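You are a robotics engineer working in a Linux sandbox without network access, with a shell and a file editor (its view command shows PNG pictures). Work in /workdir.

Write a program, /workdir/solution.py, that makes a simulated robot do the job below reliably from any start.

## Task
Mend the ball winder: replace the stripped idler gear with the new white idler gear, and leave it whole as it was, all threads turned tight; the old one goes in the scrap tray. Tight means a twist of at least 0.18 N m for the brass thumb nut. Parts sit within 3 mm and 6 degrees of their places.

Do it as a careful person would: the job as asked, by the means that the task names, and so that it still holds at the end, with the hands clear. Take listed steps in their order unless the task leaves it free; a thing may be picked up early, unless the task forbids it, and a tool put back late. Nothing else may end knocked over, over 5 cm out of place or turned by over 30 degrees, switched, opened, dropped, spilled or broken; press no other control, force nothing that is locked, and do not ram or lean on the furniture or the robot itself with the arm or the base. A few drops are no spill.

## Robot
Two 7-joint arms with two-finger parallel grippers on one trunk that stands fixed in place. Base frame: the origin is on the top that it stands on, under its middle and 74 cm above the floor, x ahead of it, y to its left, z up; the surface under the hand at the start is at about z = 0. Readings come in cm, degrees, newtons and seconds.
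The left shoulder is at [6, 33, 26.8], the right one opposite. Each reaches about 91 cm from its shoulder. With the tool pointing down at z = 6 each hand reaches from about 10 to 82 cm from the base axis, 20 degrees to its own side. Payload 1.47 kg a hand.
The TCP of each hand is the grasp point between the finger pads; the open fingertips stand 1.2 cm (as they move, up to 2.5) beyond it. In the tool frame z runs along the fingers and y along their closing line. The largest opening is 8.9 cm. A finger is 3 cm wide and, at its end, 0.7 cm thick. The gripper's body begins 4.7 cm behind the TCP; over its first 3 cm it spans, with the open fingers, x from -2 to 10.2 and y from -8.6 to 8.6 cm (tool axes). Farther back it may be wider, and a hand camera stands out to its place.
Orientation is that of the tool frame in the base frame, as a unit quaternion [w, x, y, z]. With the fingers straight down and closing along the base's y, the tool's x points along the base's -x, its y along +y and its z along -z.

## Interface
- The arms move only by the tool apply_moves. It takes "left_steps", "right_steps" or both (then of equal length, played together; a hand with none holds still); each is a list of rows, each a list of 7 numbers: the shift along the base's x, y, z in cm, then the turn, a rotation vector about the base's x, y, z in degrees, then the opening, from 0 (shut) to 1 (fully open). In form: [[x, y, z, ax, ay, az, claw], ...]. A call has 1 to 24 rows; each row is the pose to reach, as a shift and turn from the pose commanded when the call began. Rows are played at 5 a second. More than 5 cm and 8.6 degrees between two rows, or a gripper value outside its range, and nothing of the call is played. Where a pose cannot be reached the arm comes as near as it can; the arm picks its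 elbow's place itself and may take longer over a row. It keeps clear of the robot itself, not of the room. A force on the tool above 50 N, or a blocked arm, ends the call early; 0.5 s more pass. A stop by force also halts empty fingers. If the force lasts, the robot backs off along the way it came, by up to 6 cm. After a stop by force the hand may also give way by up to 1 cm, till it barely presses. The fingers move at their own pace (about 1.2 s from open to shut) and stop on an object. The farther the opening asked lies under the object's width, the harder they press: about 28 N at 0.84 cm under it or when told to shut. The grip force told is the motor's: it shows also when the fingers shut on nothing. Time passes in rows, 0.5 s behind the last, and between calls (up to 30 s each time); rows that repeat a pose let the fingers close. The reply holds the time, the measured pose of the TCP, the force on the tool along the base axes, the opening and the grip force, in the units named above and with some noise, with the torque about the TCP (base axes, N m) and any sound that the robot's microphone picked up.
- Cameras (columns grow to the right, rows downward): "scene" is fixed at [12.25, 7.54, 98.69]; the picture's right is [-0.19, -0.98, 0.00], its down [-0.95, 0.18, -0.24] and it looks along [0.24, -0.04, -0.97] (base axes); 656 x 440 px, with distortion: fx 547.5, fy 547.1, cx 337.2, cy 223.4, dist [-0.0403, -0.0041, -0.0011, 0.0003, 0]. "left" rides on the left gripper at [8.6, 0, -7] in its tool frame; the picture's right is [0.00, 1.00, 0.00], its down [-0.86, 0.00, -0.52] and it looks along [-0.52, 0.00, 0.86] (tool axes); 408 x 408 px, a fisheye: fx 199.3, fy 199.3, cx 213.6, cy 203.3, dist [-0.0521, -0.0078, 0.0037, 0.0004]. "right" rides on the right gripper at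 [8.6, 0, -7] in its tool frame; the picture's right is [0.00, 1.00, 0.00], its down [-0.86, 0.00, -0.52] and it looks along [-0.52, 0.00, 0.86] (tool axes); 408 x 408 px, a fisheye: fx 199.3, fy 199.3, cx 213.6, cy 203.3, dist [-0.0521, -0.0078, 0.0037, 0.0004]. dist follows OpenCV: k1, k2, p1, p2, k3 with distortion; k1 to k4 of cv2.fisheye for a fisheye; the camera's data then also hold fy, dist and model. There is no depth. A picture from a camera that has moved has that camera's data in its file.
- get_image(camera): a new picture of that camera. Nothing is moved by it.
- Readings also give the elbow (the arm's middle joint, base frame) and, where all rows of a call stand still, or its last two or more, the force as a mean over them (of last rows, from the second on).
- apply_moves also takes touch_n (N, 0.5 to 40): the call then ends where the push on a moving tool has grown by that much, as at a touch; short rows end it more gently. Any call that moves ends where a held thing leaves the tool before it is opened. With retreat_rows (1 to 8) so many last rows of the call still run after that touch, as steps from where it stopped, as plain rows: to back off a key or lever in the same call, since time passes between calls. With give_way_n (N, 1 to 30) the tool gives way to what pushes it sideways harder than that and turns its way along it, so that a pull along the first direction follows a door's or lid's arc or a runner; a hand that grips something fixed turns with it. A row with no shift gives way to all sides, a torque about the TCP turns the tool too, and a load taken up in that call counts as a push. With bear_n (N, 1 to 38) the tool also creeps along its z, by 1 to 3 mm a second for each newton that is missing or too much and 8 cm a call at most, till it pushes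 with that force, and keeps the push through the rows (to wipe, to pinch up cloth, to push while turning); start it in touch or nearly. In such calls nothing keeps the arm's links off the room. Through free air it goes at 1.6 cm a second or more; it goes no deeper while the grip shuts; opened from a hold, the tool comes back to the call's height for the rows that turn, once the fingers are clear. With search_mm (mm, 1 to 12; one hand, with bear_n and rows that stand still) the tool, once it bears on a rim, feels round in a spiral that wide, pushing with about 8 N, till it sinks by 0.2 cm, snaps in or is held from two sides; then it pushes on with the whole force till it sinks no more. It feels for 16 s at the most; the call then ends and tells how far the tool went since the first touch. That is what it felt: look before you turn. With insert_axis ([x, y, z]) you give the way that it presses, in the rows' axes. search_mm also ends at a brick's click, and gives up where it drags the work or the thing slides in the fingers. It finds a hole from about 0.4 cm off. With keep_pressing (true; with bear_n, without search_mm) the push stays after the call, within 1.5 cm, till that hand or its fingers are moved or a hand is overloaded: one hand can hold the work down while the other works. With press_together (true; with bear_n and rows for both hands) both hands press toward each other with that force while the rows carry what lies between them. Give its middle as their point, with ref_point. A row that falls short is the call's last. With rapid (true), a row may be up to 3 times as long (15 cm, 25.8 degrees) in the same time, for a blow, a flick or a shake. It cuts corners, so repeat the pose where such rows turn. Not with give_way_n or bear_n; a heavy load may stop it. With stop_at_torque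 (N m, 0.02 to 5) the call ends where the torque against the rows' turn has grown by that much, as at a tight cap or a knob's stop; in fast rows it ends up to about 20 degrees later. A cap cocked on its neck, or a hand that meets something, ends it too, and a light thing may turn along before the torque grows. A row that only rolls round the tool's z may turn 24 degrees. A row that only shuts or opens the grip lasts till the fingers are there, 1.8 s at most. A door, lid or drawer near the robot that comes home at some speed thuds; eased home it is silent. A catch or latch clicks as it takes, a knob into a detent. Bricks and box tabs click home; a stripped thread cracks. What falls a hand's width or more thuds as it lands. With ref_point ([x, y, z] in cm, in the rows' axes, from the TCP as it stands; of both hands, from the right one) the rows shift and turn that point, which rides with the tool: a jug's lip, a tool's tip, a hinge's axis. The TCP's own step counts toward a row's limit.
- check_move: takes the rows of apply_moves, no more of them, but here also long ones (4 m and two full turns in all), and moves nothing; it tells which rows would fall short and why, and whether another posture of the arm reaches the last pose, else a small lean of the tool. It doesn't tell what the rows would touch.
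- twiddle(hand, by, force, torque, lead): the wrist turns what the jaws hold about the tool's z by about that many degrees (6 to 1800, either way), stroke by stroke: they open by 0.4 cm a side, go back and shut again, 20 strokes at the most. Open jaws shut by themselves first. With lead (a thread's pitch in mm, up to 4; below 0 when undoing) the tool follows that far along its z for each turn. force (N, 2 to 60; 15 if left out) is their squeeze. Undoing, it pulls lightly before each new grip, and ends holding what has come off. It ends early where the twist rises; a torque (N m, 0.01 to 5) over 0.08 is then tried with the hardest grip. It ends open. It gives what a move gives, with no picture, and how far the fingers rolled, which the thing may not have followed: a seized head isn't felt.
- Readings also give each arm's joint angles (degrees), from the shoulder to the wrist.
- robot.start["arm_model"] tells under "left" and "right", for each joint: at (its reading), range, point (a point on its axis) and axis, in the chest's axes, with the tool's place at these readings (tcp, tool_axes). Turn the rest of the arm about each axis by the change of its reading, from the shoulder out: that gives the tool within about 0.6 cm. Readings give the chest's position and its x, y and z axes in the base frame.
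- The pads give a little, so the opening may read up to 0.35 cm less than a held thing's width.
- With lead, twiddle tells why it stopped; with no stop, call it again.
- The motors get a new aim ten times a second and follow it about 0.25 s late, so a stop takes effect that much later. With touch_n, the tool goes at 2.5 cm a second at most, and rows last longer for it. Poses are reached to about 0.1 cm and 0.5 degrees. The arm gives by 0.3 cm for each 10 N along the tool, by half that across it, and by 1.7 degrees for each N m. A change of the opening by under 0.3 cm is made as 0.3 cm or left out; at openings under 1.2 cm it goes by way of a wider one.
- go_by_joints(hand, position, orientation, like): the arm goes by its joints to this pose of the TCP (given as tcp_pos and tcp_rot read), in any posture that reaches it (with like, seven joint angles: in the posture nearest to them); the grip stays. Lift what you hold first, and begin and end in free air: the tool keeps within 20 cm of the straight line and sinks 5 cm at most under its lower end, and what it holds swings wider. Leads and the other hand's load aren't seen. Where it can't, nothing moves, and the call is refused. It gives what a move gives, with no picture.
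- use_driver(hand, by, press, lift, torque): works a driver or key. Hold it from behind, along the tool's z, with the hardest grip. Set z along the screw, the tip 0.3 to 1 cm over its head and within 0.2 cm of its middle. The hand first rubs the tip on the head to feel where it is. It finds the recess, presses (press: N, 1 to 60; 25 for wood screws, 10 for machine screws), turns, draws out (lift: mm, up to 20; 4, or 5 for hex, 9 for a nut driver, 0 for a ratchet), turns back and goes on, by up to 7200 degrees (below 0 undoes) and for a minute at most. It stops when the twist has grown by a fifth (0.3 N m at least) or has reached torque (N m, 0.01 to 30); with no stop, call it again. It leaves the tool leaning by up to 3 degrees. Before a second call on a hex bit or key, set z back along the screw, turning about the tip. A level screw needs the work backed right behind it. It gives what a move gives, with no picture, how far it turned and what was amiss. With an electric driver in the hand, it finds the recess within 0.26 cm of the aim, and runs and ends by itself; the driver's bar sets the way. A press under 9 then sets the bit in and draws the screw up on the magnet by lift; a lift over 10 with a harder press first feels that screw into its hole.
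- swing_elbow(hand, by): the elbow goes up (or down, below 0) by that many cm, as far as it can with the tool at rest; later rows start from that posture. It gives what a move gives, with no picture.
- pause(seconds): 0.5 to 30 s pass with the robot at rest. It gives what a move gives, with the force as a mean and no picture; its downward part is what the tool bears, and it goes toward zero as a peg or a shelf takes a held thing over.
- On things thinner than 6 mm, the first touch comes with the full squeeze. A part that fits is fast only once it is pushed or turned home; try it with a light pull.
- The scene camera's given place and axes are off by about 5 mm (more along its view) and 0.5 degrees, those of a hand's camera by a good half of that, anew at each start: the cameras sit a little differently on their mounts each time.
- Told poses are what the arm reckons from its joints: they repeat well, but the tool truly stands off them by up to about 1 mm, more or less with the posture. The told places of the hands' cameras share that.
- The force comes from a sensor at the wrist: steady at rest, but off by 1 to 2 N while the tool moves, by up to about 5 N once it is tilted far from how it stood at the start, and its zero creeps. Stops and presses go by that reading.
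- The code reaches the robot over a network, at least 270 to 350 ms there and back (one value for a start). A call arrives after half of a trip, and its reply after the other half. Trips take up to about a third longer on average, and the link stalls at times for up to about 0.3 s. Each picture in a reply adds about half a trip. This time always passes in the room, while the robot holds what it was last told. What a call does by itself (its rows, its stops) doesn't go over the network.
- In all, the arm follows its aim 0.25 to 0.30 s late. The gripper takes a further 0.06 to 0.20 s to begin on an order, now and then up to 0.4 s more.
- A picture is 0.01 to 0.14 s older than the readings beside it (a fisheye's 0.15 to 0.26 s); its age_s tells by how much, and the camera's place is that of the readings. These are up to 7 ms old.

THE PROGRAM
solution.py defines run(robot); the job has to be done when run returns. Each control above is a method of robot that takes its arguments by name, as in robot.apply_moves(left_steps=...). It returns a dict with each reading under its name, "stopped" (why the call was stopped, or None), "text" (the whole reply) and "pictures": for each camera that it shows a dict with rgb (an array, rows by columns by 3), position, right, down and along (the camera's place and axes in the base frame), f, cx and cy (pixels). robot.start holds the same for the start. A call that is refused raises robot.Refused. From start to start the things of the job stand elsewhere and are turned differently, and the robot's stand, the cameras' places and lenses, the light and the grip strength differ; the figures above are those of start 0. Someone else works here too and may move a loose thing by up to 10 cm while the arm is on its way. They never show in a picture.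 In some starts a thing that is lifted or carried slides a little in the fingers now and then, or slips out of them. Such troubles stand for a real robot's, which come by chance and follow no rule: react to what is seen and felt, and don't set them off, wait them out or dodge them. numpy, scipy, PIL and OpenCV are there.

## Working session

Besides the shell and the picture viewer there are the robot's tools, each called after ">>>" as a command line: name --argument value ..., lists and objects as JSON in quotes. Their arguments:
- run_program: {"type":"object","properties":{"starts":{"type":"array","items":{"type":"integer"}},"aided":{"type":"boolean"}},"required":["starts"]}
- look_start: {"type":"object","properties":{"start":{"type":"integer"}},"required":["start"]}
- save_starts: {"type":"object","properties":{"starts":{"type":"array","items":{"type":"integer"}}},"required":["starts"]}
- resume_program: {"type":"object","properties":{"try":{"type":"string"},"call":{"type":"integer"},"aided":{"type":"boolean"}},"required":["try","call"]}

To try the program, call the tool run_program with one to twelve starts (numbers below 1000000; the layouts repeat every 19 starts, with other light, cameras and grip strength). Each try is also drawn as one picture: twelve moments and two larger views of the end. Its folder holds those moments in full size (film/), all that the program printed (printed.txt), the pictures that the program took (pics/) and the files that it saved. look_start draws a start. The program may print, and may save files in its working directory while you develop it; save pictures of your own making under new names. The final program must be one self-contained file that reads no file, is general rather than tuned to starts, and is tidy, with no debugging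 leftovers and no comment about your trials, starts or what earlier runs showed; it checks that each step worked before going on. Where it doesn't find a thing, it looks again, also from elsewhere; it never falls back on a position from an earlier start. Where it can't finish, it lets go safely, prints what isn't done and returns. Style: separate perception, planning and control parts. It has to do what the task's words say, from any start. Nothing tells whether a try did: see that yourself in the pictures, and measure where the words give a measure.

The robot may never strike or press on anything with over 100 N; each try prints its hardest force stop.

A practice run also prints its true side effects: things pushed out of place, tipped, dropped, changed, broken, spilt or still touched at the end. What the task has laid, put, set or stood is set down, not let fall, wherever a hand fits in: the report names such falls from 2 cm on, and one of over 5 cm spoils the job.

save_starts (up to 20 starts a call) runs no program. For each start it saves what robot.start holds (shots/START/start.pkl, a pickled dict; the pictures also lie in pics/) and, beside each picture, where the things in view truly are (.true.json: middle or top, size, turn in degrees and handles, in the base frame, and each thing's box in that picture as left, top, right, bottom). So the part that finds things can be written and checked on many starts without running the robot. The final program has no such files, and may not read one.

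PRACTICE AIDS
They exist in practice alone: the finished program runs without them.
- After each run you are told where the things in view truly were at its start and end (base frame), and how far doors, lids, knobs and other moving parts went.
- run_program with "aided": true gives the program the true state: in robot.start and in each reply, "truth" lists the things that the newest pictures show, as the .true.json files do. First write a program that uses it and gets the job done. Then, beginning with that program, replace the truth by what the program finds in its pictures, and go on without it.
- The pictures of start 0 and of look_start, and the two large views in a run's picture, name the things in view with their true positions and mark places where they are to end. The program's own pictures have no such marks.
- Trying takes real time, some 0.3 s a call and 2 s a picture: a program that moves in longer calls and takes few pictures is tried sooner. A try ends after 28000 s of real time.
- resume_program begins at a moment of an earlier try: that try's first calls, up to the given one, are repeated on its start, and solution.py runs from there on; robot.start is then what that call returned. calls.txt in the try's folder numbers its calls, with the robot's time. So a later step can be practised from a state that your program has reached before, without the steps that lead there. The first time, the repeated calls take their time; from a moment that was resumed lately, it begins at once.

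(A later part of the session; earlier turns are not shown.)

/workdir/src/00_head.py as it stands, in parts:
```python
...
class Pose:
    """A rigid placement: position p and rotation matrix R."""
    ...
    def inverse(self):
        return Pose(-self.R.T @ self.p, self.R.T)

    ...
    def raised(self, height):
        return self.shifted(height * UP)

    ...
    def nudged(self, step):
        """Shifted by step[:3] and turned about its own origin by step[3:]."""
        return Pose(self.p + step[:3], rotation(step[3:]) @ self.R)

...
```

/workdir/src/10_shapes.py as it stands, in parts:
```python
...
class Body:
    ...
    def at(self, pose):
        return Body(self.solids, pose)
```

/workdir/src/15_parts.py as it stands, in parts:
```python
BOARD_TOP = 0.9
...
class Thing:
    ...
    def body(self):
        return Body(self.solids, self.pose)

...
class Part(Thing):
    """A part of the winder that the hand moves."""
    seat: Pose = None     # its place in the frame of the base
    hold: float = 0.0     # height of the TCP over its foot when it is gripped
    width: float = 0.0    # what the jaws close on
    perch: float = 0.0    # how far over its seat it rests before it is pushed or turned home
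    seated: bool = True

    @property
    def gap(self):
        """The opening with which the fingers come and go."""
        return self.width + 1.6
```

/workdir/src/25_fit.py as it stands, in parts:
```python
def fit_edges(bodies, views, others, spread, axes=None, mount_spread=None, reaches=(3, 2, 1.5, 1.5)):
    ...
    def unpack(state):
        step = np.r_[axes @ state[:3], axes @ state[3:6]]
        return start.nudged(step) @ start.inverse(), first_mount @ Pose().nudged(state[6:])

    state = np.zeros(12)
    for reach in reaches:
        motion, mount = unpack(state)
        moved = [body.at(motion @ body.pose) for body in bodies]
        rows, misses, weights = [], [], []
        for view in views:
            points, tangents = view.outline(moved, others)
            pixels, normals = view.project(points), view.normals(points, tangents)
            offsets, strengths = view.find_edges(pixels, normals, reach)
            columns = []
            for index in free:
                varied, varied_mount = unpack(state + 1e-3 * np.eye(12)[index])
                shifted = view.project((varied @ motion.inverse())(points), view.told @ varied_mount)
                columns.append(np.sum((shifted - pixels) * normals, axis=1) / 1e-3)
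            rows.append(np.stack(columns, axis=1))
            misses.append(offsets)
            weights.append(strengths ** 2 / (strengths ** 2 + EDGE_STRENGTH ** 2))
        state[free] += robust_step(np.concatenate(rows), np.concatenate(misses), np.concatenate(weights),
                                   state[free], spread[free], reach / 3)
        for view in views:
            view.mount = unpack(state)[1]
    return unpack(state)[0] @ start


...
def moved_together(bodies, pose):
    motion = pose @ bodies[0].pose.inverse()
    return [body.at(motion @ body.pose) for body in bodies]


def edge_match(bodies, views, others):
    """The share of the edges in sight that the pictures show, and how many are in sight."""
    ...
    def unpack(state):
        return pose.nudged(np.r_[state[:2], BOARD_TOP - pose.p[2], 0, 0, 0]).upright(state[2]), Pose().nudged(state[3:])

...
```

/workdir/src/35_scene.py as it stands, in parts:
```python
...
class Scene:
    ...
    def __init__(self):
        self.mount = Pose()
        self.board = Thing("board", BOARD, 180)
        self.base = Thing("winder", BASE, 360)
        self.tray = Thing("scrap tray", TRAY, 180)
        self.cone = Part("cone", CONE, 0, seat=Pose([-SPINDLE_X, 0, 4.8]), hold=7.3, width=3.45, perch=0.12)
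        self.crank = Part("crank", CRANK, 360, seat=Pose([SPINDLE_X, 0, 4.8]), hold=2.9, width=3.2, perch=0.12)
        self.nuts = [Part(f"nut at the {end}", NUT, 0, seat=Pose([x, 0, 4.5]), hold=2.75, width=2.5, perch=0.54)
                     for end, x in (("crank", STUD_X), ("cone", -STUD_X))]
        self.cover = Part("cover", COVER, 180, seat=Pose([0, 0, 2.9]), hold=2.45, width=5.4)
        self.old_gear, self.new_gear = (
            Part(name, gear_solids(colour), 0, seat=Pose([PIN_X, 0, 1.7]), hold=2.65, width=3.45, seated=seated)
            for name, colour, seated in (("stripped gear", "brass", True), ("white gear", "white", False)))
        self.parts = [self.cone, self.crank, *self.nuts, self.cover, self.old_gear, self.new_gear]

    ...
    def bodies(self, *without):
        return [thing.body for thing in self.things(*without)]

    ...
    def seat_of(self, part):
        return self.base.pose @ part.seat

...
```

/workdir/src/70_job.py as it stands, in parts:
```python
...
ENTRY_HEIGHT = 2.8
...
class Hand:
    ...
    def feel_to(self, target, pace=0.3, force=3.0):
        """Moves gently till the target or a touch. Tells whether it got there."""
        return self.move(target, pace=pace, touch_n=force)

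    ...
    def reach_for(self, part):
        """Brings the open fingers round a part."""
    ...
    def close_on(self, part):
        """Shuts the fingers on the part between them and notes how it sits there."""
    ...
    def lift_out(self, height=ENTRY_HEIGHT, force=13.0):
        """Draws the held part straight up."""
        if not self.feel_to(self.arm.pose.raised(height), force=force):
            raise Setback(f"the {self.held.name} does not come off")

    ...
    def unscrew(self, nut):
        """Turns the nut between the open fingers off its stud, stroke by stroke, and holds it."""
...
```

```bash
cd /workdir && cat src/70_job.py dev/wrap.py dev/lib.py dev/build.sh
```

```text
# ----------------------------------------------------------------------------
# Control: the hand's skills
# ----------------------------------------------------------------------------

LOOK_HEIGHT = 12.0
SURVEY_HEIGHT = 18.5
ENTRY_HEIGHT = 2.8
STROKE = 11 * ROLL_PER_ROW
THREAD_PITCH = 0.1
TIGHT_TORQUE = 0.27


class Hand:
    """Looks, travels, takes and puts down with one arm."""

    def __init__(self, arm, scene):
        self.arm, self.scene = arm, scene
        self.planner = Planner(scene, arm.shoulder)
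        self.held = self.grip = None

    def look(self):
        self.check_hold()
        view = self.arm.view(self.scene.mount)
        if self.scene.board.pose is not None:
            self.scene.judge_light(view)
        return view

    def check_hold(self):
        part = self.held
        if part:
            part.pose = self.arm.pose @ self.grip
            if self.arm.opening < 0.8:
                self.held = None
                raise Setback(f"the {part.name} slipped out of the fingers")

    def move(self, target, **options):
        arrived = self.arm.move(target, **options)
        if not arrived and self.held:
            self.arm.stay(4)
        self.check_hold()
        if not arrived and "touch_n" not in options:
            raise Setback("the hand was stopped on its way")
        return arrived

    def feel_to(self, target, pace=0.3, force=3.0):
        """Moves gently till the target or a touch. Tells whether it got there."""
        return self.move(target, pace=pace, touch_n=force)

    def travel(self, target):
        """Goes to the target, or as far down towards it as is safe unseen, over all that is in the way."""
        arm = self.arm
        start, turn = arm.pose, arm.turn_to(target)
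        opening = arm.opening if self.held else max(arm.opening, arm.claw * FULL_OPENING)
        height = self.planner.travel_height(start, target, turn, opening, self.held, self.grip)
        pace = 3.0 if self.held else 4.0
        if start.p[2] < height - 0.2:
            self.move(start.level_with(height), pace=pace / 2)
        self.move(target.level_with(max(height, target.p[2])), pace=pace, turn=turn)
        height = self.planner.travel_height(target, target, 0, opening, self.held, self.grip)
        if arm.pose.p[2] > max(height, target.p[2]) + 0.3:
            self.move(target.level_with(max(height, target.p[2])), pace=pace / 2)

    def look_at(self, point, facing, height=SURVEY_HEIGHT):
        self.travel(self.planner.handy([Pose(at_height(point, height), downward(facing + turn))
                                        for turn in (0, 60, -60)]))
        return self.look()

    def find(self, thing, centre, radius):
        """Searches for a thing round a centre, from one side after another."""
        scene = self.scene
        facing = scene.base.pose.yaw
        spots = [(centre, facing), (centre, facing + 180)]
        spots += [(scene.base.pose([x, 0, 0]), facing + turn) for x in (-24, 0, 24) for turn in (0, 180)]
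        for number, (spot, facing) in enumerate(spots):
            if not self.planner.reaches(Pose(spot, downward(self.planner.bearing(spot)))):
                continue
            view = self.look_at(spot, facing)
            if scene.search(thing, [view], spot, radius if number < 2 else 22):
                return
        raise Setback(f"the {thing.name} is nowhere to be seen")

    def sight(self, part):
        """Measures a part that is to be taken in a new picture."""
        view = self.look()
        if part.seated:
            return self.scene.follow_winder(view)
        return self.scene.confirm(part, view)

    def reach_for(self, part):
        """Brings the open fingers round a part."""
        arm, scene, planner = self.arm, self.scene, self.planner
        arm.claw = part.gap / FULL_OPENING
        for _ in range(5):
            hover = planner.grasp(part)
            self.travel(hover.level_with(max(LOOK_HEIGHT, hover.p[2] + 4)))
            view = self.look()
            if part.seated:
                if not scene.follow_winder(view):
                    raise Setback("the winder is not where it stood")
            elif not scene.confirm(part, view) and not scene.search(part, [view], part.pose.p, 14):
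                self.find(part, part.pose.p, 16)
            scene.keep_track(view, part)
            tool = planner.grasp(part)
            if norm((tool.p - hover.p)[:2]) > 1.5 or abs(wrap(tool.yaw - hover.yaw)) > 20:
                continue
            self.move(tool.level_with(arm.pose.p[2]))
            if self.feel_to(tool, pace=0.5, force=4.0) and self.sight(part):
                self.move(Pose(part.pose.p + part.hold * UP,
                               downward(tool.yaw + (wrap(part.pose.yaw - tool.yaw, 180) if part.period else 0))))
                return
            self.move(arm.pose.level_with(tool.p[2] + 5), pace=1.5)
        raise Setback(f"the fingers do not get round the {part.name}")

    def close_on(self, part):
        """Shuts the fingers on the part between them and notes how it sits there."""
        arm = self.arm
        arm.set_opening(0)
        if abs(arm.opening - part.width) > 0.45:
            arm.set_opening(part.gap)
            raise Setback(f"the fingers missed the {part.name}")
        if not part.seated:
            self.scene.confirm(part, self.look())
        self.take_hold(part)

    def take_hold(self, part):
        if not part.period:
            part.pose = Pose(part.pose.p, about_z(self.arm.pose.yaw))
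        self.held, self.grip = part, self.arm.pose.inverse() @ part.pose
        part.seated = False

    def lift_out(self, height=ENTRY_HEIGHT, force=13.0):
        """Draws the held part straight up."""
        if not self.feel_to(self.arm.pose.raised(height), force=force):
            raise Setback(f"the {self.held.name} does not come off")

    def check_grip(self, view):
        self.held.pose = self.scene.slide_in_hand(self.held, view)
        self.grip = self.arm.pose.inverse() @ self.held.pose

    def release(self, rise=4.0):
        part, self.held = self.held, None
        self.arm.set_opening(part.gap)
        self.move(self.arm.pose.raised(rise), pace=1.0)

    def set_down(self, plan):
        """Stands the held part where plan() puts the tool, after a look at the place."""
        part, scene = self.held, self.scene
        for _ in range(4):
            hover = plan()
            if hover is None:
                raise Setback(f"there is no room for the {part.name}")
            self.travel(hover.raised(3.0))
            view = self.look()
            self.check_grip(view)
            scene.keep_track(view, part)
            tool = plan()
            if tool is not None and norm((tool.p - hover.p)[:2]) < 1.6:
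                break
        self.move(tool.level_with(self.arm.pose.p[2]))
        self.feel_to(tool.raised(0.6), pace=0.5)
        if self.feel_to(tool.raised(-1.2), pace=0.2) or self.arm.pose.p[2] > tool.p[2] + 1.5:
            self.move(tool.raised(3.0), pace=1.0)
            raise Setback(f"the {part.name} did not meet its place")
        part.pose = part.pose.upright().level_with((tool @ self.grip).p[2])
        self.release()
        scene.confirm(part, self.look())

    def park(self):
        part, near = self.held, self.held.pose.p
        self.set_down(lambda: self.planner.parking(part, self.grip, near))

    def height_over_seat(self):
        self.check_hold()
        return self.held.pose.p[2] - self.scene.seat_of(self.held).p[2]

    def bear(self, force, rows, **options):
        self.arm.stay(rows, bear_n=force, **options)
        self.check_hold()

    def thread_on(self, wrist=None):
        """Lowers the held part over its pins till it rests at its perch."""
        arm, part, scene = self.arm, self.held, self.scene

        def aim():
            tool = self.planner.seating(part, self.grip)
            if wrist is None:
                return tool
            facing = arm.pose.yaw + wrist - arm.wrist + self.planner.bearing(tool.p) - self.planner.bearing(arm.pose.p)
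            return scene.seat_of(part).upright(facing - scene.base.pose.yaw) @ self.grip.inverse()

        def resting():
            return self.height_over_seat() < part.perch + 0.3

        for _ in range(3):
            self.travel(aim().raised(ENTRY_HEIGHT))
            for height in (None, ENTRY_HEIGHT):
                if height:
                    self.feel_to(aim().raised(height), pace=0.5)
                view = self.look()
                self.check_grip(view)
                if not scene.follow_winder(view):
                    raise Setback("the winder is not where it stood")
                self.move(aim().level_with(arm.pose.p[2]))
            self.feel_to(aim().raised(-0.6), pace=0.16)
            self.bear(5, 6 if resting() else 16, give_way_n=1)
            if not resting():
                self.bear(8, 4, search_mm=4)
            if resting():
                return
            self.feel_to(aim().raised(ENTRY_HEIGHT), force=10)
        raise Setback(f"the {part.name} does not go onto its place")

    def seat(self, rise=4.0):
        """Lets go of a part that is home."""
        part = self.held
        self.bear(1, 4)
        part.seated = True
        self.scene.put_winder(self.scene.base.pose)
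        self.release(rise)

    def snap_home(self):
        for force in (20, 26):
            self.bear(force, 10, give_way_n=2)
            if self.arm.heard("snap"):
                return
            self.bear(1, 8)
            if not self.feel_to(self.arm.pose.raised(0.6), pace=0.06, force=3.0):
                return
        raise Setback(f"the {self.held.name} does not snap home")

    def wind_wrist(self, angle):
        self.arm.screw(angle - self.arm.wrist)

    def unscrew(self, nut):
        """Turns the nut between the open fingers off its stud, stroke by stroke, and holds it."""
        arm = self.arm
        self.wind_wrist(-STROKE / 2)
        start = Pose(nut.pose.p + nut.hold * UP, downward(arm.pose.yaw))
        rise = THREAD_PITCH * STROKE / 360
        for stroke in range(13):
            self.move(start.raised(min(stroke * rise, nut.perch)))
            arm.set_opening(0)
            if abs(arm.opening - nut.width) > 0.45 or not arm.screw(STROKE, rise):
                arm.set_opening(nut.gap)
                raise Setback(f"the {nut.name} cannot be turned")
            top = arm.pose
            if stroke >= 6:
                if arm.move(top.raised(0.7), pace=0.1, touch_n=4):
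                    nut.pose = nut.pose.level_with(arm.pose.p[2] - nut.hold)
                    return self.take_hold(nut)
                self.move(top)
            arm.set_opening(nut.width + 1.1)
            arm.screw(-STROKE)
        raise Setback(f"the {nut.name} does not come off its stud")

    def screw_home(self):
        """Runs the nut that rests on its stud down and tightens it."""
        arm, nut = self.arm, self.held
        seat = self.scene.seat_of(nut)
        start = Pose(at_height(arm.pose.p, seat.p[2] + nut.perch + nut.hold), downward(arm.pose.yaw))
        fall = THREAD_PITCH * STROKE / 360
        self.held, nut.seated, nut.pose = None, True, seat
        for stroke in range(7):
            if stroke:
                arm.set_opening(0)
            running = arm.screw(-STROKE, -fall, stop_at_torque=0.1)
            arm.set_opening(nut.width + 1.1)
            self.wind_wrist(STROKE / 2)
            self.move(Pose(start.p - (stroke + 1) * fall * UP, downward(arm.pose.yaw)))
            if not running:
                break
        tight = False
        for _ in range(2):
            arm.twiddle(by=540, force=20, torque=TIGHT_TORQUE, lead=10 * THREAD_PITCH)
            tight = "rose to the torque" in arm.reply["text"]
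            if tight:
                break
        arm.set_opening(nut.gap)
        self.move(arm.pose.raised(4.0), pace=1.0)
        if not tight:
            raise Setback(f"the {nut.name} does not get tight")


# ----------------------------------------------------------------------------
# Control: the job
# ----------------------------------------------------------------------------

ATTEMPTS = 5


class Repair:
    def __init__(self, robot):
        self.robot = robot
        self.scene = Scene()
        self.arms = {side: Arm(robot, side) for side in ("right", "left")}
        self.wide_views = [arm.view(Pose(), robot.start["pictures"][side]) for side, arm in self.arms.items()]
        self.hand = None

    def steps(self):
        scene = self.scene
        steps = [("finding the winder", self.find_winder, None), ("measuring the winder", self.survey, None),
                 ("finding the white gear", self.find, scene.new_gear), ("finding the tray", self.find, scene.tray)]
        steps += [(f"taking off the {part.name}", self.take_off, part)
                  for part in (scene.cone, scene.crank, *scene.nuts, scene.cover)]
        steps += [("scrapping the stripped gear", self.scrap, scene.old_gear)]
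        steps += [(f"fitting the {part.name}", self.fit, part)
                  for part in (scene.new_gear, scene.cover, *scene.nuts, scene.crank, scene.cone)]
        return steps

    def run(self):
        steps = self.steps()
        for number, (name, action, thing) in enumerate(steps):
            if not self.attempt(name, action, thing):
                print("Not done:", "; ".join(step[0] for step in steps[number:]))
                break
        else:
            print("The winder is mended.")
        if self.hand:
            self.attempt("clearing the hand", self.clear_hand, None)

    def attempt(self, name, action, thing):
        for _ in range(ATTEMPTS):
            try:
                action(*([thing] if thing else []))
                return True
            except (Setback, self.robot.Refused) as trouble:
                print(f"While {name}: {trouble}")
        return False

    def find_winder(self):
        """Finds the winder, chooses the hand for the work and moves the other one aside."""
        scene, right, left = self.scene, self.arms["right"], self.arms["left"]
        for arm, y in ((right, -35), (right, -10), (left, 35), (left, 15), (None, 0)):
            if scene.find_winder(self.wide_views):
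                break
            if arm is None:
                raise Setback("the winder is nowhere to be seen")
            target = Pose([38, y, 34], downward(0))
            arm.move(target, turn=arm.turn_to(target))
            self.wide_views.append(arm.view(Pose()))
        centre = scene.base.pose.p
        worker, idle = (right, left) if norm((centre - right.shoulder)[:2]) < 58 else (left, right)
        side = np.sign(idle.shoulder[1])
        y = side * max(side * idle.pose.p[1], side * centre[1] + 42)
        idle.move(Pose([32, y, 33], downward(180 + 30 * side)))
        self.hand = Hand(worker, scene)

    def survey(self):
        hand, pose = self.hand, self.scene.base.pose
        middle = min((90, -90), key=lambda turn: abs(wrap(pose.yaw + turn - hand.planner.bearing(pose.p))))
        views = [hand.look_at(pose.p, pose.yaw + turn) for turn in (0, middle, 180)]
        if not self.scene.survey(views, self.wide_views):
            self.scene.find_winder(views)
            raise Setback("the winder does not look as it should")

    def find(self, thing):
        scene = self.scene
        for view in self.wide_views:
            scene.judge_light(view)
        centre = scene.base.pose.p
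        if thing.pose is not None or any(scene.search(thing, [view], centre, 45) for view in self.wide_views):
            centre = thing.pose.p
        self.hand.find(thing, centre, 25)

    def take(self, part):
        """Gets the part into the hand, clear of its seat."""
        hand = self.hand
        if hand.held is part:
            return
        if not part.seated:
            part.pose = part.pose.upright().level_with(BOARD_TOP)
        hand.reach_for(part)
        if part.seated and part in self.scene.nuts:
            hand.unscrew(part)
        else:
            hand.close_on(part)
        hand.lift_out()

    def take_off(self, part):
        self.take(part)
        self.hand.park()

    def scrap(self, gear):
        hand = self.hand
        self.take(gear)
        hand.set_down(lambda: hand.planner.scrapping(gear, hand.grip))
        if not self.scene.confirm(self.scene.tray, hand.look()) or not self.scene.in_tray(gear):
            raise Setback("the stripped gear is not in the tray")

    def fit(self, part):
        hand, scene = self.hand, self.scene
        self.take(part)
        if part in scene.nuts:
            hand.thread_on(wrist=STROKE / 2)
            hand.screw_home()
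        else:
            hand.thread_on()
            if part in (scene.crank, scene.cone):
                hand.snap_home()
            hand.seat()

    def clear_hand(self):
        hand = self.hand
        if hand.held:
            hand.park()
        hand.move(hand.arm.pose.level_with(max(hand.arm.pose.p[2], 28)), pace=2.0)


def run(robot):
    Repair(robot).run()


# ---- development wrapper ----
import pickle, time as _time
np.set_printoptions(suppress=True, precision=2, linewidth=250)
LOG = open('log.txt', 'w')
def log(*a): print(*a, file=LOG, flush=True)
class Proxy:
    def __init__(s, robot):
        s._r = robot; s.start = robot.start; s.Refused = robot.Refused; s.n = 0; s.last = robot.start; s.truth = None; s.job = None
    def __getattr__(s, name):
        def call(**kw):
            r = getattr(s._r, name)(**kw); s.n += 1
            if name == 'get_image':
                d = dict(r); d['read'] = {k: v for k, v in s.last.items() if k != 'pictures'}
                if s.job:
                    sc = s.job.scene; d['mount'] = (sc.mount.p, sc.mount.R)
                    d['belief'] = {t.name: (t.pose.p, t.pose.R, getattr(t, 'seated', None)) for t in (sc.board, *sc.things()) if t.pose is not None}
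                pickle.dump(d, open(f'p{s.n:04d}.pkl', 'wb')); s.truth = r.get('truth'); log(f'#{s.n} picture')
                return r
            if 'clock' not in r: log(f'#{s.n} {name}', r['text'][:300]); return r
            s.last = r; side = kw.get('hand') or ('left' if 'left_steps' in kw else 'right')
            R = Rotation.from_quat(np.roll(r[side+'_tcp_rot'], -1)).as_matrix()
            keys = ('clock','left_','right_','chest','left joints','right joints','stops so far')
            extra = ' | '.join(l[:170] for l in r['text'].split('\n') if not l.startswith(keys))
            rows = kw.get(side+'_steps'); o = {k: v for k, v in kw.items() if 'steps' not in k}
            log(f"#{s.n} t={r['clock']:.0f} {len(rows) if rows else name} {np.array(rows[-1]) if rows else ''} {o or ''} p={np.array(r[side+'_tcp_pos'])} h={heading(R[:,0]):.1f} tl={R[:2,2]*57.3} F={np.array(r[side+'_force'])} T={r[side+'_wrist_torque'][2]:.2f} o={r[side+'_opening']} j7={r[side+'_joint angles'][6]:.0f} {extra}")
            return r
        return call
NAMES = {'cone':'winding cone','crank':'winder crank','cover':'gear cover','stripped gear':'stripped idler gear','white gear':'white idler gear','winder':'ball winder base','scrap tray':'scrap tray'}
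def vs_truth(thing):
    if not PROXY.truth or thing.pose is None: return ''
    T = [t for t in PROXY.truth if t['name'] == NAMES.get(thing.name, 'brass thumb nut') and 'centre' in t]
    if not T: return 'no truth'
    mid = {'cone':[0,0,4.35],'crank':[-1.4,0,2.4],'cover':[0,0,.8],'winder':[0,0,3.05],'scrap tray':[0,0,1]}.get(thing.name, [0,0,1.05 if 'gear' in thing.name else .8])
    c = thing.pose(mid); t = min(T, key=lambda t: norm(c-t['centre']))
    dy = wrap(thing.pose.yaw - t['yaw'] - (90 if thing.name == 'crank' else 0), min(thing.period, 180)) if thing.period else 0
    return f"err={c-t['centre']} dyaw={dy:.1f} tilt={thing.pose.tilt:.1f}/{t.get('tilt')}"
def trace(cls, name, thing=None):
    fn = getattr(cls, name)
    def wrapped(self, *a, **k):
        t0 = _time.process_time(); r = fn(self, *a, **k); th = thing(self, *a)
        if name == 'slide_in_hand':
            old = th.pose; log('   slide', r.p-old.p, rotation_vector(r.R@old.R.T)); th.pose = r
        log(f'   {name} {th.name} -> {r if not isinstance(r, Pose) else ""} {th.pose.p if th.pose else None} {vs_truth(th)} cpu={_time.process_time()-t0:.1f}'); return r
    setattr(cls, name, wrapped)
for _n in ('confirm', 'search', 'slide_in_hand'): trace(Scene, _n, lambda s, t, *a: t)
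for _n in ('follow_winder', 'survey', 'find_winder'): trace(Scene, _n, lambda s, *a: s.base)
_em, _cm, _settle = edge_match, colour_match, Scene.settle
LAST = {}
def edge_match(*a): LAST['e'] = _em(*a); return LAST['e']
def colour_match(*a): LAST['c'] = _cm(*a); return LAST['c']
def settle(self, thing, pose, views, *a, **k):
    r = _settle(self, thing, pose, views, *a, **k); log(f"      settle {thing.name} {r[0].p} e={LAST['e'][0]:.2f}/{LAST['e'][1]} c={LAST['c']:.2f} s={r[1]:.2f} moved={norm(r[0].p-pose.p):.2f}"); return r
Scene.settle = settle
_fw = Scene.follow_winder
def follow_winder(self, *a): r = _fw(self, *a); log(f"      winder e={LAST['e'][0]:.2f}/{LAST['e'][1]}"); return r
Scene.follow_winder = follow_winder
_attempt = Repair.attempt
def attempt(self, name, action, thing):
    def act(*a):
        log(f'== {name}')
        try: return action(*a)
        except Setback as e: log(f'!! SETBACK {e}'); raise
    return _attempt(self, name, act, thing)
Repair.attempt = attempt
def run(robot):
    global PROXY
    PROXY = Proxy(robot); job = Repair(PROXY); PROXY.job = job
    job.run(); print('time', PROXY.last['clock'], 'calls', PROXY.n)
import pickle, glob, json, sys, time, os
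from PIL import Image
for _f in sorted(glob.glob('/workdir/src/*.py')): exec(compile(open(_f).read(), _f, 'exec'))
np.set_printoptions(suppress=True, precision=2, linewidth=200)
def tool_of(pic):
    cam = Pose(pic['position'], np.c_[pic['right'], pic['down'], pic['along']])
    a = math.radians(31.2)
    return cam @ Pose([8.6,0,-7], np.c_[[0,1,0],[-math.cos(a),0,-math.sin(a)],[-math.sin(a),0,math.cos(a)]]).inverse()
def loadview(f, mount=None):
    r = pickle.load(open(f,'rb')); side, pic = list(r['pictures'].items())[0]
    o = r['read'][side+'_opening'] if 'read' in r else 8.87
    v = View(pic, Body(hand_solids(o), tool_of(pic)), mount or Pose()); v.rgb = pic['rgb']; v.truth = r.get('truth'); v.opening = o
    return v
SOL = lambda: {'ball winder base': (BASE, 0, 180), 'scrap tray': (TRAY, 0, 0), 'brass thumb nut': (NUT, 0, 0), 'gear cover': (COVER, 0, 180), 'winder crank': (CRANK, 1.4, 90),
       'winding cone': (CONE, 0, 0), 'white idler gear': (gear_solids('white'), 0, 0), 'stripped idler gear': (gear_solids('brass'), 0, 0)}
def true_bodies(truth):
    out = {}
    for t in truth:
        if t['name'] in SOL() and 'centre' in t:
            s, off, dy = SOL()[t['name']]; R = about_z(t['yaw']+dy)
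            name = t['name'] + ('2' if t['name'] in out else '')
            out[name] = Body(s, Pose(at_height(t['centre'], t['foot_top_z'][0]) + R[:,0]*off, R))
    return out
def overlay(v, bodies, others=(), scale=4, crop=True, spacing=0.15, pad=12):
    im = cv2.resize(v.rgb, None, fx=scale, fy=scale, interpolation=cv2.INTER_CUBIC)
    im = (255*(im/255.)**0.75).astype(np.uint8)
    P,T = v.outline(list(bodies), list(others), spacing); U = v.project(P)
    for u in U: cv2.circle(im, tuple(int(round(x)) for x in (u+.5)*scale-.5), 1 if scale>2 else 0, (0,255,0), -1)
    if crop and len(U):
        a = np.maximum((U.min(0)-pad)*scale,0).astype(int); b = ((U.max(0)+pad)*scale).astype(int); im = im[a[1]:b[1], a[0]:b[0]]
    return im
def tile(ims, out='/workdir/tmp/a.png', width=1600):
    x=y=h=0; pos=[]
    for i in ims:
        if x+i.shape[1]>width and x: x=0; y+=h; h=0
        pos.append((x,y)); x+=i.shape[1]+3; h=max(h,i.shape[0]+3)
    W=Image.new('RGB',(max(p[0]+i.shape[1] for p,i in zip(pos,ims)),y+h))
    for p,i in zip(pos,ims): W.paste(Image.fromarray(i),p)
    W.save(out)
#!/bin/bash
cd /workdir
if [ "$1" = final ]; then cat src/*.py > solution.py; else cat src/*.py dev/wrap.py "$@" > solution.py; fi
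python3 -m py_compile solution.py && wc -l solution.py
```

```bash
cd /workdir && ls runs | tail -20; for s in 19 20 22 24; do echo ---- $s; cat runs/014_start$s/printed.txt | cut -c1-200 | head -30; done; grep -n "" runs/014_start24/log.txt | sed -n '/#12[0-9] /,$p' | cut -c1-260 | head -50
```

```text
008_start0
009_start0
010_start0
011_start0
012_start1
012_start12
012_start17
012_start18
012_start3
012_start9
013_start1
013_start12
013_start15
013_start3
013_start5
013_start9
014_start19
014_start20
014_start22
014_start24
---- 19
While fitting the white gear: the winder is not where it stood
While fitting the white gear: the winder is not where it stood
While fitting the white gear: the winder is not where it stood
While fitting the white gear: the winder is not where it stood
While fitting the white gear: the winder is not where it stood
Not done: fitting the white gear; fitting the cover; fitting the nut at the crank; fitting the nut at the cone; fitting the crank; fitting the cone
time 458.0 calls 261
---- 20
While fitting the white gear: the winder is not where it stood
While fitting the white gear: the winder is not where it stood
While fitting the white gear: the winder is not where it stood
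While fitting the white gear: the winder is not where it stood
While fitting the white gear: the winder is not where it stood
Not done: fitting the white gear; fitting the cover; fitting the nut at the crank; fitting the nut at the cone; fitting the crank; fitting the cone
time 496.0 calls 267
---- 22
While fitting the cover: the winder is not where it stood
While fitting the cover: the winder is not where it stood
While fitting the cover: the winder is not where it stood
While fitting the cover: the winder is not where it stood
While fitting the cover: the winder is not where it stood
Not done: fitting the cover; fitting the nut at the crank; fitting the nut at the cone; fitting the crank; fitting the cone
time 518.1 calls 288
---- 24
While taking off the nut at the crank: the nut at the crank slipped out of the fingers
While taking off the nut at the crank: the hand cannot reach its aim
While taking off the nut at the crank: the hand cannot reach its aim
While taking off the nut at the crank: the hand cannot reach its aim
While taking off the nut at the crank: the hand cannot reach its aim
Not done: taking off the nut at the crank; taking off the nut at the cone; taking off the cover; scrapping the stripped gear; fitting the white gear; fitting the cover; fitting the nut at the crank; f
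time 454.6 calls 213
185:#120 t=241 20 [   0.04    0.02   -0.03   -0.5    -0.   -156.59    0.46]  p=[ 35.51 -11.82  18.51] h=-67.0 tl=[-0.06 -0.1 ] F=[ 0.1 -0.2  0.2] T=-0.01 o=4.08 j7=101 
186:#121 t=242 3 [  0.01   0.    -0.01  -0.     0.05 -23.49   0.46]  p=[ 35.5  -11.8   18.49] h=-90.3 tl=[-0.16  0.  ] F=[ 0.2 -0.2  0.1] T=0.00 o=4.08 j7=124 
187:#122 picture
188:   search nut at the crank -> False [35.39 22.5   0.9 ] err=[ 1.29  1.5  -4.9 ] dyaw=0.0 tilt=0.0/90 cpu=0.1
189:#123 t=248 20 [ -0.03  20.86   0.01   0.19  -0.04 156.74   0.46]  p=[35.45  9.09 18.54] h=66.4 tl=[ 0.06 -0.1 ] F=[ 0.2 -0.3  0.3] T=-0.01 o=4.08 j7=-9 
190:#124 t=250 3 [-0.    3.13  0.    0.    0.02 23.51  0.46]  p=[35.54 12.18 18.57] h=90.1 tl=[ 0.08 -0.08] F=[ 0.1 -0.1  0.3] T=-0.01 o=4.08 j7=-30 
191:#125 picture
192:      settle nut at the crank [35.46 -2.84  0.9 ] e=1.00/4 c=0.00 s=0.00 moved=0.30
193:   search nut at the crank -> False [35.39 22.5   0.9 ] err=[ 1.29  1.5  -4.9 ] dyaw=0.0 tilt=0.0/90 cpu=0.1
194:#126 t=255 20 [  -0.07    0.01   -0.06    0.12   -0.08 -156.66    0.46]  p=[35.45 12.18 18.5 ] h=-66.7 tl=[-0.03 -0.25] F=[ 0.  -0.2  0.2] T=0.01 o=4.08 j7=124 
195:#127 t=257 3 [ -0.01   0.    -0.01  -0.01  -0.01 -23.5    0.46]  p=[35.41 12.18 18.49] h=-90.2 tl=[-0.16 -0.16] F=[ 0.  -0.1  0.2] T=0.00 o=4.08 j7=147 
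196:#128 picture
197:      settle nut at the crank [33.57 25.45  0.9 ] e=0.64/52 c=0.86 s=0.64 moved=0.42
198:      settle nut at the crank [33.99 26.73  0.9 ] e=0.47/69 c=0.67 s=0.00 moved=0.96
199:      settle nut at the crank [34.06 24.04  0.9 ] e=0.55/38 c=0.93 s=0.55 moved=0.30
200:      settle nut at the crank [26.65 -2.59  0.9 ] e=0.25/11 c=0.00 s=0.00 moved=1.13
201:      settle nut at the crank [34.14 25.79  0.9 ] e=0.51/49 c=0.87 s=0.51 moved=1.02
202:   search nut at the crank -> True [33.57 25.45  0.9 ] err=[-0.53  4.45 -4.9 ] dyaw=0.0 tilt=0.0/90 cpu=0.2
203:#129 t=262 20 [ -1.6   11.54  -5.64   0.23   0.15 156.6    0.46]  p=[33.85 23.79 12.9 ] h=66.5 tl=[0.03 0.16] F=[0.2 0.  0.5] T=0.00 o=4.08 j7=6 
204:#130 t=264 3 [-0.24  1.73 -0.85 -0.02  0.03 23.49  0.46]  p=[33.6  25.51 12.07] h=89.7 tl=[-0.   -0.32] F=[ 0.  -0.2  0.2] T=-0.01 o=4.08 j7=-15 
205:#131 picture
206:      settle nut at the crank [34.48 24.56  0.9 ] e=0.40/75 c=0.00 s=0.00 moved=1.28
207:   confirm nut at the crank -> False [33.57 25.45  0.9 ] err=[-0.53  4.45 -4.9 ] dyaw=0.0 tilt=0.0/90 cpu=0.0
208:   search nut at the crank -> False [33.57 25.45  0.9 ] err=[-0.53  4.45 -4.9 ] dyaw=0.0 tilt=0.0/90 cpu=0.0
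209:#132 t=266 2 [-0.03 -0.06  6.43  0.32 -0.    0.25  0.46]  p=[33.45 25.43 18.31] h=90.1 tl=[0.08 0.24] F=[ 0.1 -0.3 -0.3] T=-0.01 o=4.08 j7=-16 
210:#133 picture
211:   search nut at the crank -> False [33.57 25.45  0.9 ] err=[-0.53  4.45 -4.9 ] dyaw=0.0 tilt=0.0/90 cpu=0.1
212:#134 t=271 20 [   0.1     0.02    0.17    0.04    0.31 -156.66    0.46]  p=[33.6  25.46 18.56] h=-66.7 tl=[0.22 0.13] F=[ 0.4 -0.1  0.3] T=-0.01 o=4.08 j7=131 
213:#135 t=273 3 [  0.02   0.     0.02   0.03  -0.   -23.5    0.46]  p=[33.69 25.42 18.61] h=-90.2 tl=[0.24 0.08] F=[ 0.1 -0.2  0.1] T=0.00 o=4.08 j7=153 
214:#136 picture
215:   search nut at the crank -> False [33.57 25.45  0.9 ] err=[-0.53  4.45 -4.9 ] dyaw=0.0 tilt=0.0/90 cpu=0.1
216:#137 t=278 20 [  1.51 -32.37  -0.1   -0.31  -0.04 156.6    0.46]  p=[35.12 -6.94 18.54] h=66.7 tl=[0.   0.41] F=[ 0.1 -0.2  0.4] T=0.00 o=4.08 j7=-25 
217:#138 t=280 3 [ 0.23 -4.86 -0.01  0.   -0.03 23.49  0.46]  p=[ 35.37 -11.78  18.51] h=90.3 tl=[-0.08  0.08] F=[ 0.1 -0.2  0. ] T=-0.01 o=4.08 j7=-51 
218:#139 picture
219:      settle nut at the crank [26.51 -2.53  0.9 ] e=0.27/22 c=0.00 s=0.00 moved=1.17
220:   search nut at the crank -> False [33.57 25.45  0.9 ] err=[-0.53  4.45 -4.9 ] dyaw=0.0 tilt=0.0/90 cpu=0.1
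221:#140 t=286 20 [   0.05   -0.03   -0.01   -0.12    0.08 -156.87    0.46]  p=[ 35.5  -11.86  18.5 ] h=-67.2 tl=[-0.1   0.06] F=[ 0.1 -0.2  0.2] T=-0.02 o=4.08 j7=100 
222:#141 t=287 3 [  0.01  -0.    -0.     0.01   0.01 -23.53   0.46]  p=[ 35.46 -11.85  18.44] h=-90.4 tl=[-0.08  0.08] F=[ 0.1 -0.3  0.2] T=0.00 o=4.08 j7=122 
223:#142 picture
224:   search nut at the crank -> False [33.57 25.45  0.9 ] err=[-0.53  4.45 -4.9 ] dyaw=0.0 tilt=0.0/90 cpu=0.1
225:#143 t=293 20 [  0.    20.9    0.05   0.08  -0.12 156.81   0.46]  p=[35.37  9.08 18.53] h=66.6 tl=[ 0.06 -0.1 ] F=[ 0.1 -0.1  0.2] T=0.00 o=4.08 j7=-8 
226:#144 t=294 3 [ 0.    3.14  0.01  0.01  0.01 23.52  0.46]  p=[35.41 12.26 18.53] h=90.1 tl=[ 0.   -0.16] F=[ 0.2 -0.3  0.2] T=-0.01 o=4.08 j7=-28 
227:#145 picture
228:      settle nut at the crank [35.56 -2.85  0.9 ] e=1.00/6 c=0.00 s=0.00 moved=0.31
229:   search nut at the crank -> False [33.57 25.45  0.9 ] err=[-0.53  4.45 -4.9 ] dyaw=0.0 tilt=0.0/90 cpu=0.1
230:#146 t=300 20 [   0.05   -0.06   -0.03    0.04   -0.19 -156.66    0.46]  p=[35.52 12.14 18.53] h=-66.7 tl=[-0.03 -0.25] F=[ 0.2 -0.1  0.1] T=-0.01 o=4.08 j7=125 
231:#147 t=301 3 [  0.01  -0.01  -0.    -0.02  -0.   -23.5    0.46]  p=[35.52 12.14 18.51] h=-90.3 tl=[-0.16 -0.16] F=[ 0.1 -0.2  0.1] T=0.00 o=4.08 j7=148 
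232:#148 picture
233:      settle nut at the crank [33.18 25.8   0.9 ] e=0.47/65 c=0.79 s=0.00 moved=0.28
234:      settle nut at the crank [33.26 26.81  0.9 ] e=0.50/76 c=0.74 s=0.50 moved=0.74
```

```bash
cd /workdir && grep -n "left the tool" runs/014_start24/log.txt | cut -c1-60; grep -B12 -A3 "left the tool" runs/014_start24/log.txt | cut -c1-420; ls runs/014_start24 | grep -v "^p0" ; grep -i -E "slid|slip|moved|someone" runs/014_start*/calls.txt | head
```

```text
164:#108 t=214 14 [  -4.96    5.86   -1.92   -0.      0.   -
#96 t=188 1 [-0.04  0.06  0.06  0.28  0.23 -0.1   0.41]  p=[35.47 22.35  8.74] h=-62.7 tl=[-0.12 -0.2 ] F=[0.1 0.  0.1] T=0.00 o=3.63 j7=120 
#97 t=190 2 [0. 0. 0. 0. 0. 0. 0.]  p=[35.44 22.32  8.75] h=-62.8 tl=[-0.28 -0.23] F=[-1.7 -1.6  0.6] T=-0.02 o=2.52 j7=120 
#98 t=193 11 [  0.     0.     0.07   1.27   1.07 262.89   0.  ]  p=[35.46 22.32  8.85] h=-160.0 tl=[ 0.21 -0.54] F=[-2.5 -3.3  1.6] T=-0.04 o=2.49 j7=-122 
#99 t=195 7 [0.  0.  0.7 0.  0.  0.  0. ] {'touch_n': 4} p=[35.47 22.32  8.85] h=-160.1 tl=[ 0.1  -0.56] F=[-1.1 -1.  -0.6] T=-0.04 o=2.49 j7=-122 stopped in row 5 (right hand): the force on the tool changed by as much as was asked; the commanded pose now lies on the row's line, as far along as the tool got
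#100 t=196 1 [-0.01  0.    0.    0.02 -0.11  0.11  0.  ]  p=[35.47 22.33  8.85] h=-160.0 tl=[ 0.12 -0.68] F=[-1.9 -3.2  0.8] T=-0.04 o=2.49 j7=-122 
#101 t=197 2 [0.   0.   0.   0.   0.   0.   0.41]  p=[35.5  22.43  8.82] h=-160.0 tl=[ 0.01 -0.7 ] F=[ 0.2 -0.1  0.2] T=0.00 o=3.6 j7=-122 
#102 t=200 11 [  -0.      0.      0.      0.03   -3.2  -262.88    0.41]  p=[35.54 22.4   8.84] h=-63.2 tl=[-0.36 -0.59] F=[ 0.  -0.1  0.2] T=-0.01 o=3.6 j7=120 
#103 t=202 1 [-0.06 -0.01 -0.15  0.59 -0.36  0.    0.41]  p=[35.42 22.42  8.7 ] h=-62.9 tl=[ 0. -0.] F=[ 0.2 -0.1  0.4] T=0.00 o=3.6 j7=120 
#104 t=204 2 [0. 0. 0. 0. 0. 0. 0.]  p=[35.41 22.4   8.71] h=-62.9 tl=[-0.06 -0.1 ] F=[-0.9 -1.   0.6] T=-0.01 o=2.55 j7=120 
#105 t=207 11 [  0.     0.     0.07   0.27   0.45 262.9    0.  ]  p=[35.53 22.35  8.74] h=-160.0 tl=[ 0.04 -0.23] F=[ 2.3 -0.7  0.2] T=0.00 o=2.55 j7=-122 
#106 t=209 7 [0.  0.  0.7 0.  0.  0.  0. ] {'touch_n': 4} p=[35.42 22.35  9.44] h=-160.1 tl=[ 0.04 -0.23] F=[ 0.1  0.  -0.2] T=-0.01 o=2.55 j7=-122 
#107 t=212 10 [0.  0.  2.8 0.  0.  0.  0. ] {'touch_n': 13.0} p=[35.43 22.4  12.29] h=-160.1 tl=[ 0.04 -0.23] F=[ 0.2 -0.2  0.2] T=-0.01 o=2.55 j7=-122 
#108 t=214 14 [  -4.96    5.86   -1.92   -0.      0.   -110.      0.  ]  p=[35.33 22.46 12.22] h=-161.9 tl=[ 0.04 -0.23] F=[ 0.  -0.3  0. ] T=0.00 o=0.0 j7=-120 stopped in row 1 (right hand): the held thing left the tool; the commanded pose is now the measured one
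#109 t=215 4 [0. 0. 0. 0. 0. 0. 0.]  p=[35.33 22.46 12.22] h=-161.9 tl=[ 0.04 -0.23] F=[ 0.1 -0.1  0.3] T=0.00 o=0.0 j7=-120 
!! SETBACK the nut at the crank slipped out of the fingers
== taking off the nut at the crank
calls.txt
film
film.png
log.txt
pics
printed.txt
solution.py
```

```bash
cd /workdir && python3 - <<'E'
import re
def sub(f, a, b, n=1):
    s = open(f).read(); assert a in s, (f, a); open(f, 'w').write(s.replace(a, b) if n == 0 else s.replace(a, b, n))
sub('src/25_fit.py', '''        step = np.r_[axes @ state[:3], axes @ state[3:6]]
        return start.nudged(step) @ start.inverse(), first_mount @ Pose().nudged(state[6:])

    state = np.zeros(12)
    for reach in reaches:
        motion, mount = unpack(state)
        moved = [body.at(motion @ body.pose) for body in bodies]
''', '''        return start.nudged(np.r_[axes @ state[:3], axes @ state[3:6]]), first_mount @ Pose().nudged(state[6:])

    state = np.zeros(12)
    for reach in reaches:
        pose = unpack(state)[0]
        moved = moved_together(bodies, pose)
''')
sub('src/25_fit.py', '(varied @ motion.inverse())(points)', '(varied @ pose.inverse())(points)')
sub('src/25_fit.py', 'return unpack(state)[0] @ start', 'return unpack(state)[0]')
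sub('src/25_fit.py', '''    return [body.at(motion @ body.pose) for body in bodies]


def edge_match''', '''    return [bodies[0].at(pose), *(body.at(motion @ body.pose) for body in bodies[1:])]


def edge_match''')
sub('src/15_parts.py', '''    seated: bool = True
''', '''    entry: float = 1.8    # how far over its seat it is clear of the pins
    seated: bool = True
''')
sub('src/35_scene.py', 'hold=2.45, width=5.4)', 'hold=2.45, width=5.4, entry=2.7)')
sub('src/35_scene.py', 'hold=2.65, width=3.45, seated=seated)', 'hold=2.65, width=3.45, entry=2.5, seated=seated)')
sub('src/70_job.py', 'ENTRY_HEIGHT = 2.8\n', '')
sub('src/70_job.py', '''    def lift_out(self, height=ENTRY_HEIGHT, force=13.0):
        """Draws the held part straight up."""
        if not self.feel_to(self.arm.pose.raised(height), force=force):''', '''    def lift_out(self, height, force=13.0):
        """Draws the held part straight up."""
        if not self.feel_to(self.arm.pose.raised(height), force=force):''')
sub('src/70_job.py', 'ENTRY_HEIGHT', 'part.entry', 0)
sub('src/70_job.py', '''        hand.reach_for(part)
        if part.seated and part in self.scene.nuts:
            hand.unscrew(part)
        else:
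            hand.close_on(part)
        hand.lift_out()
''', '''        clear = self.scene.seat_of(part).p[2] + part.entry if part.seated else BOARD_TOP + 1.0
        hand.reach_for(part)
        if part.seated and part in self.scene.nuts:
            hand.unscrew(part)
        else:
            hand.close_on(part)
        hand.lift_out(clear - part.pose.p[2])
''')
E
dev/build.sh
```

```text
1493 solution.py
```

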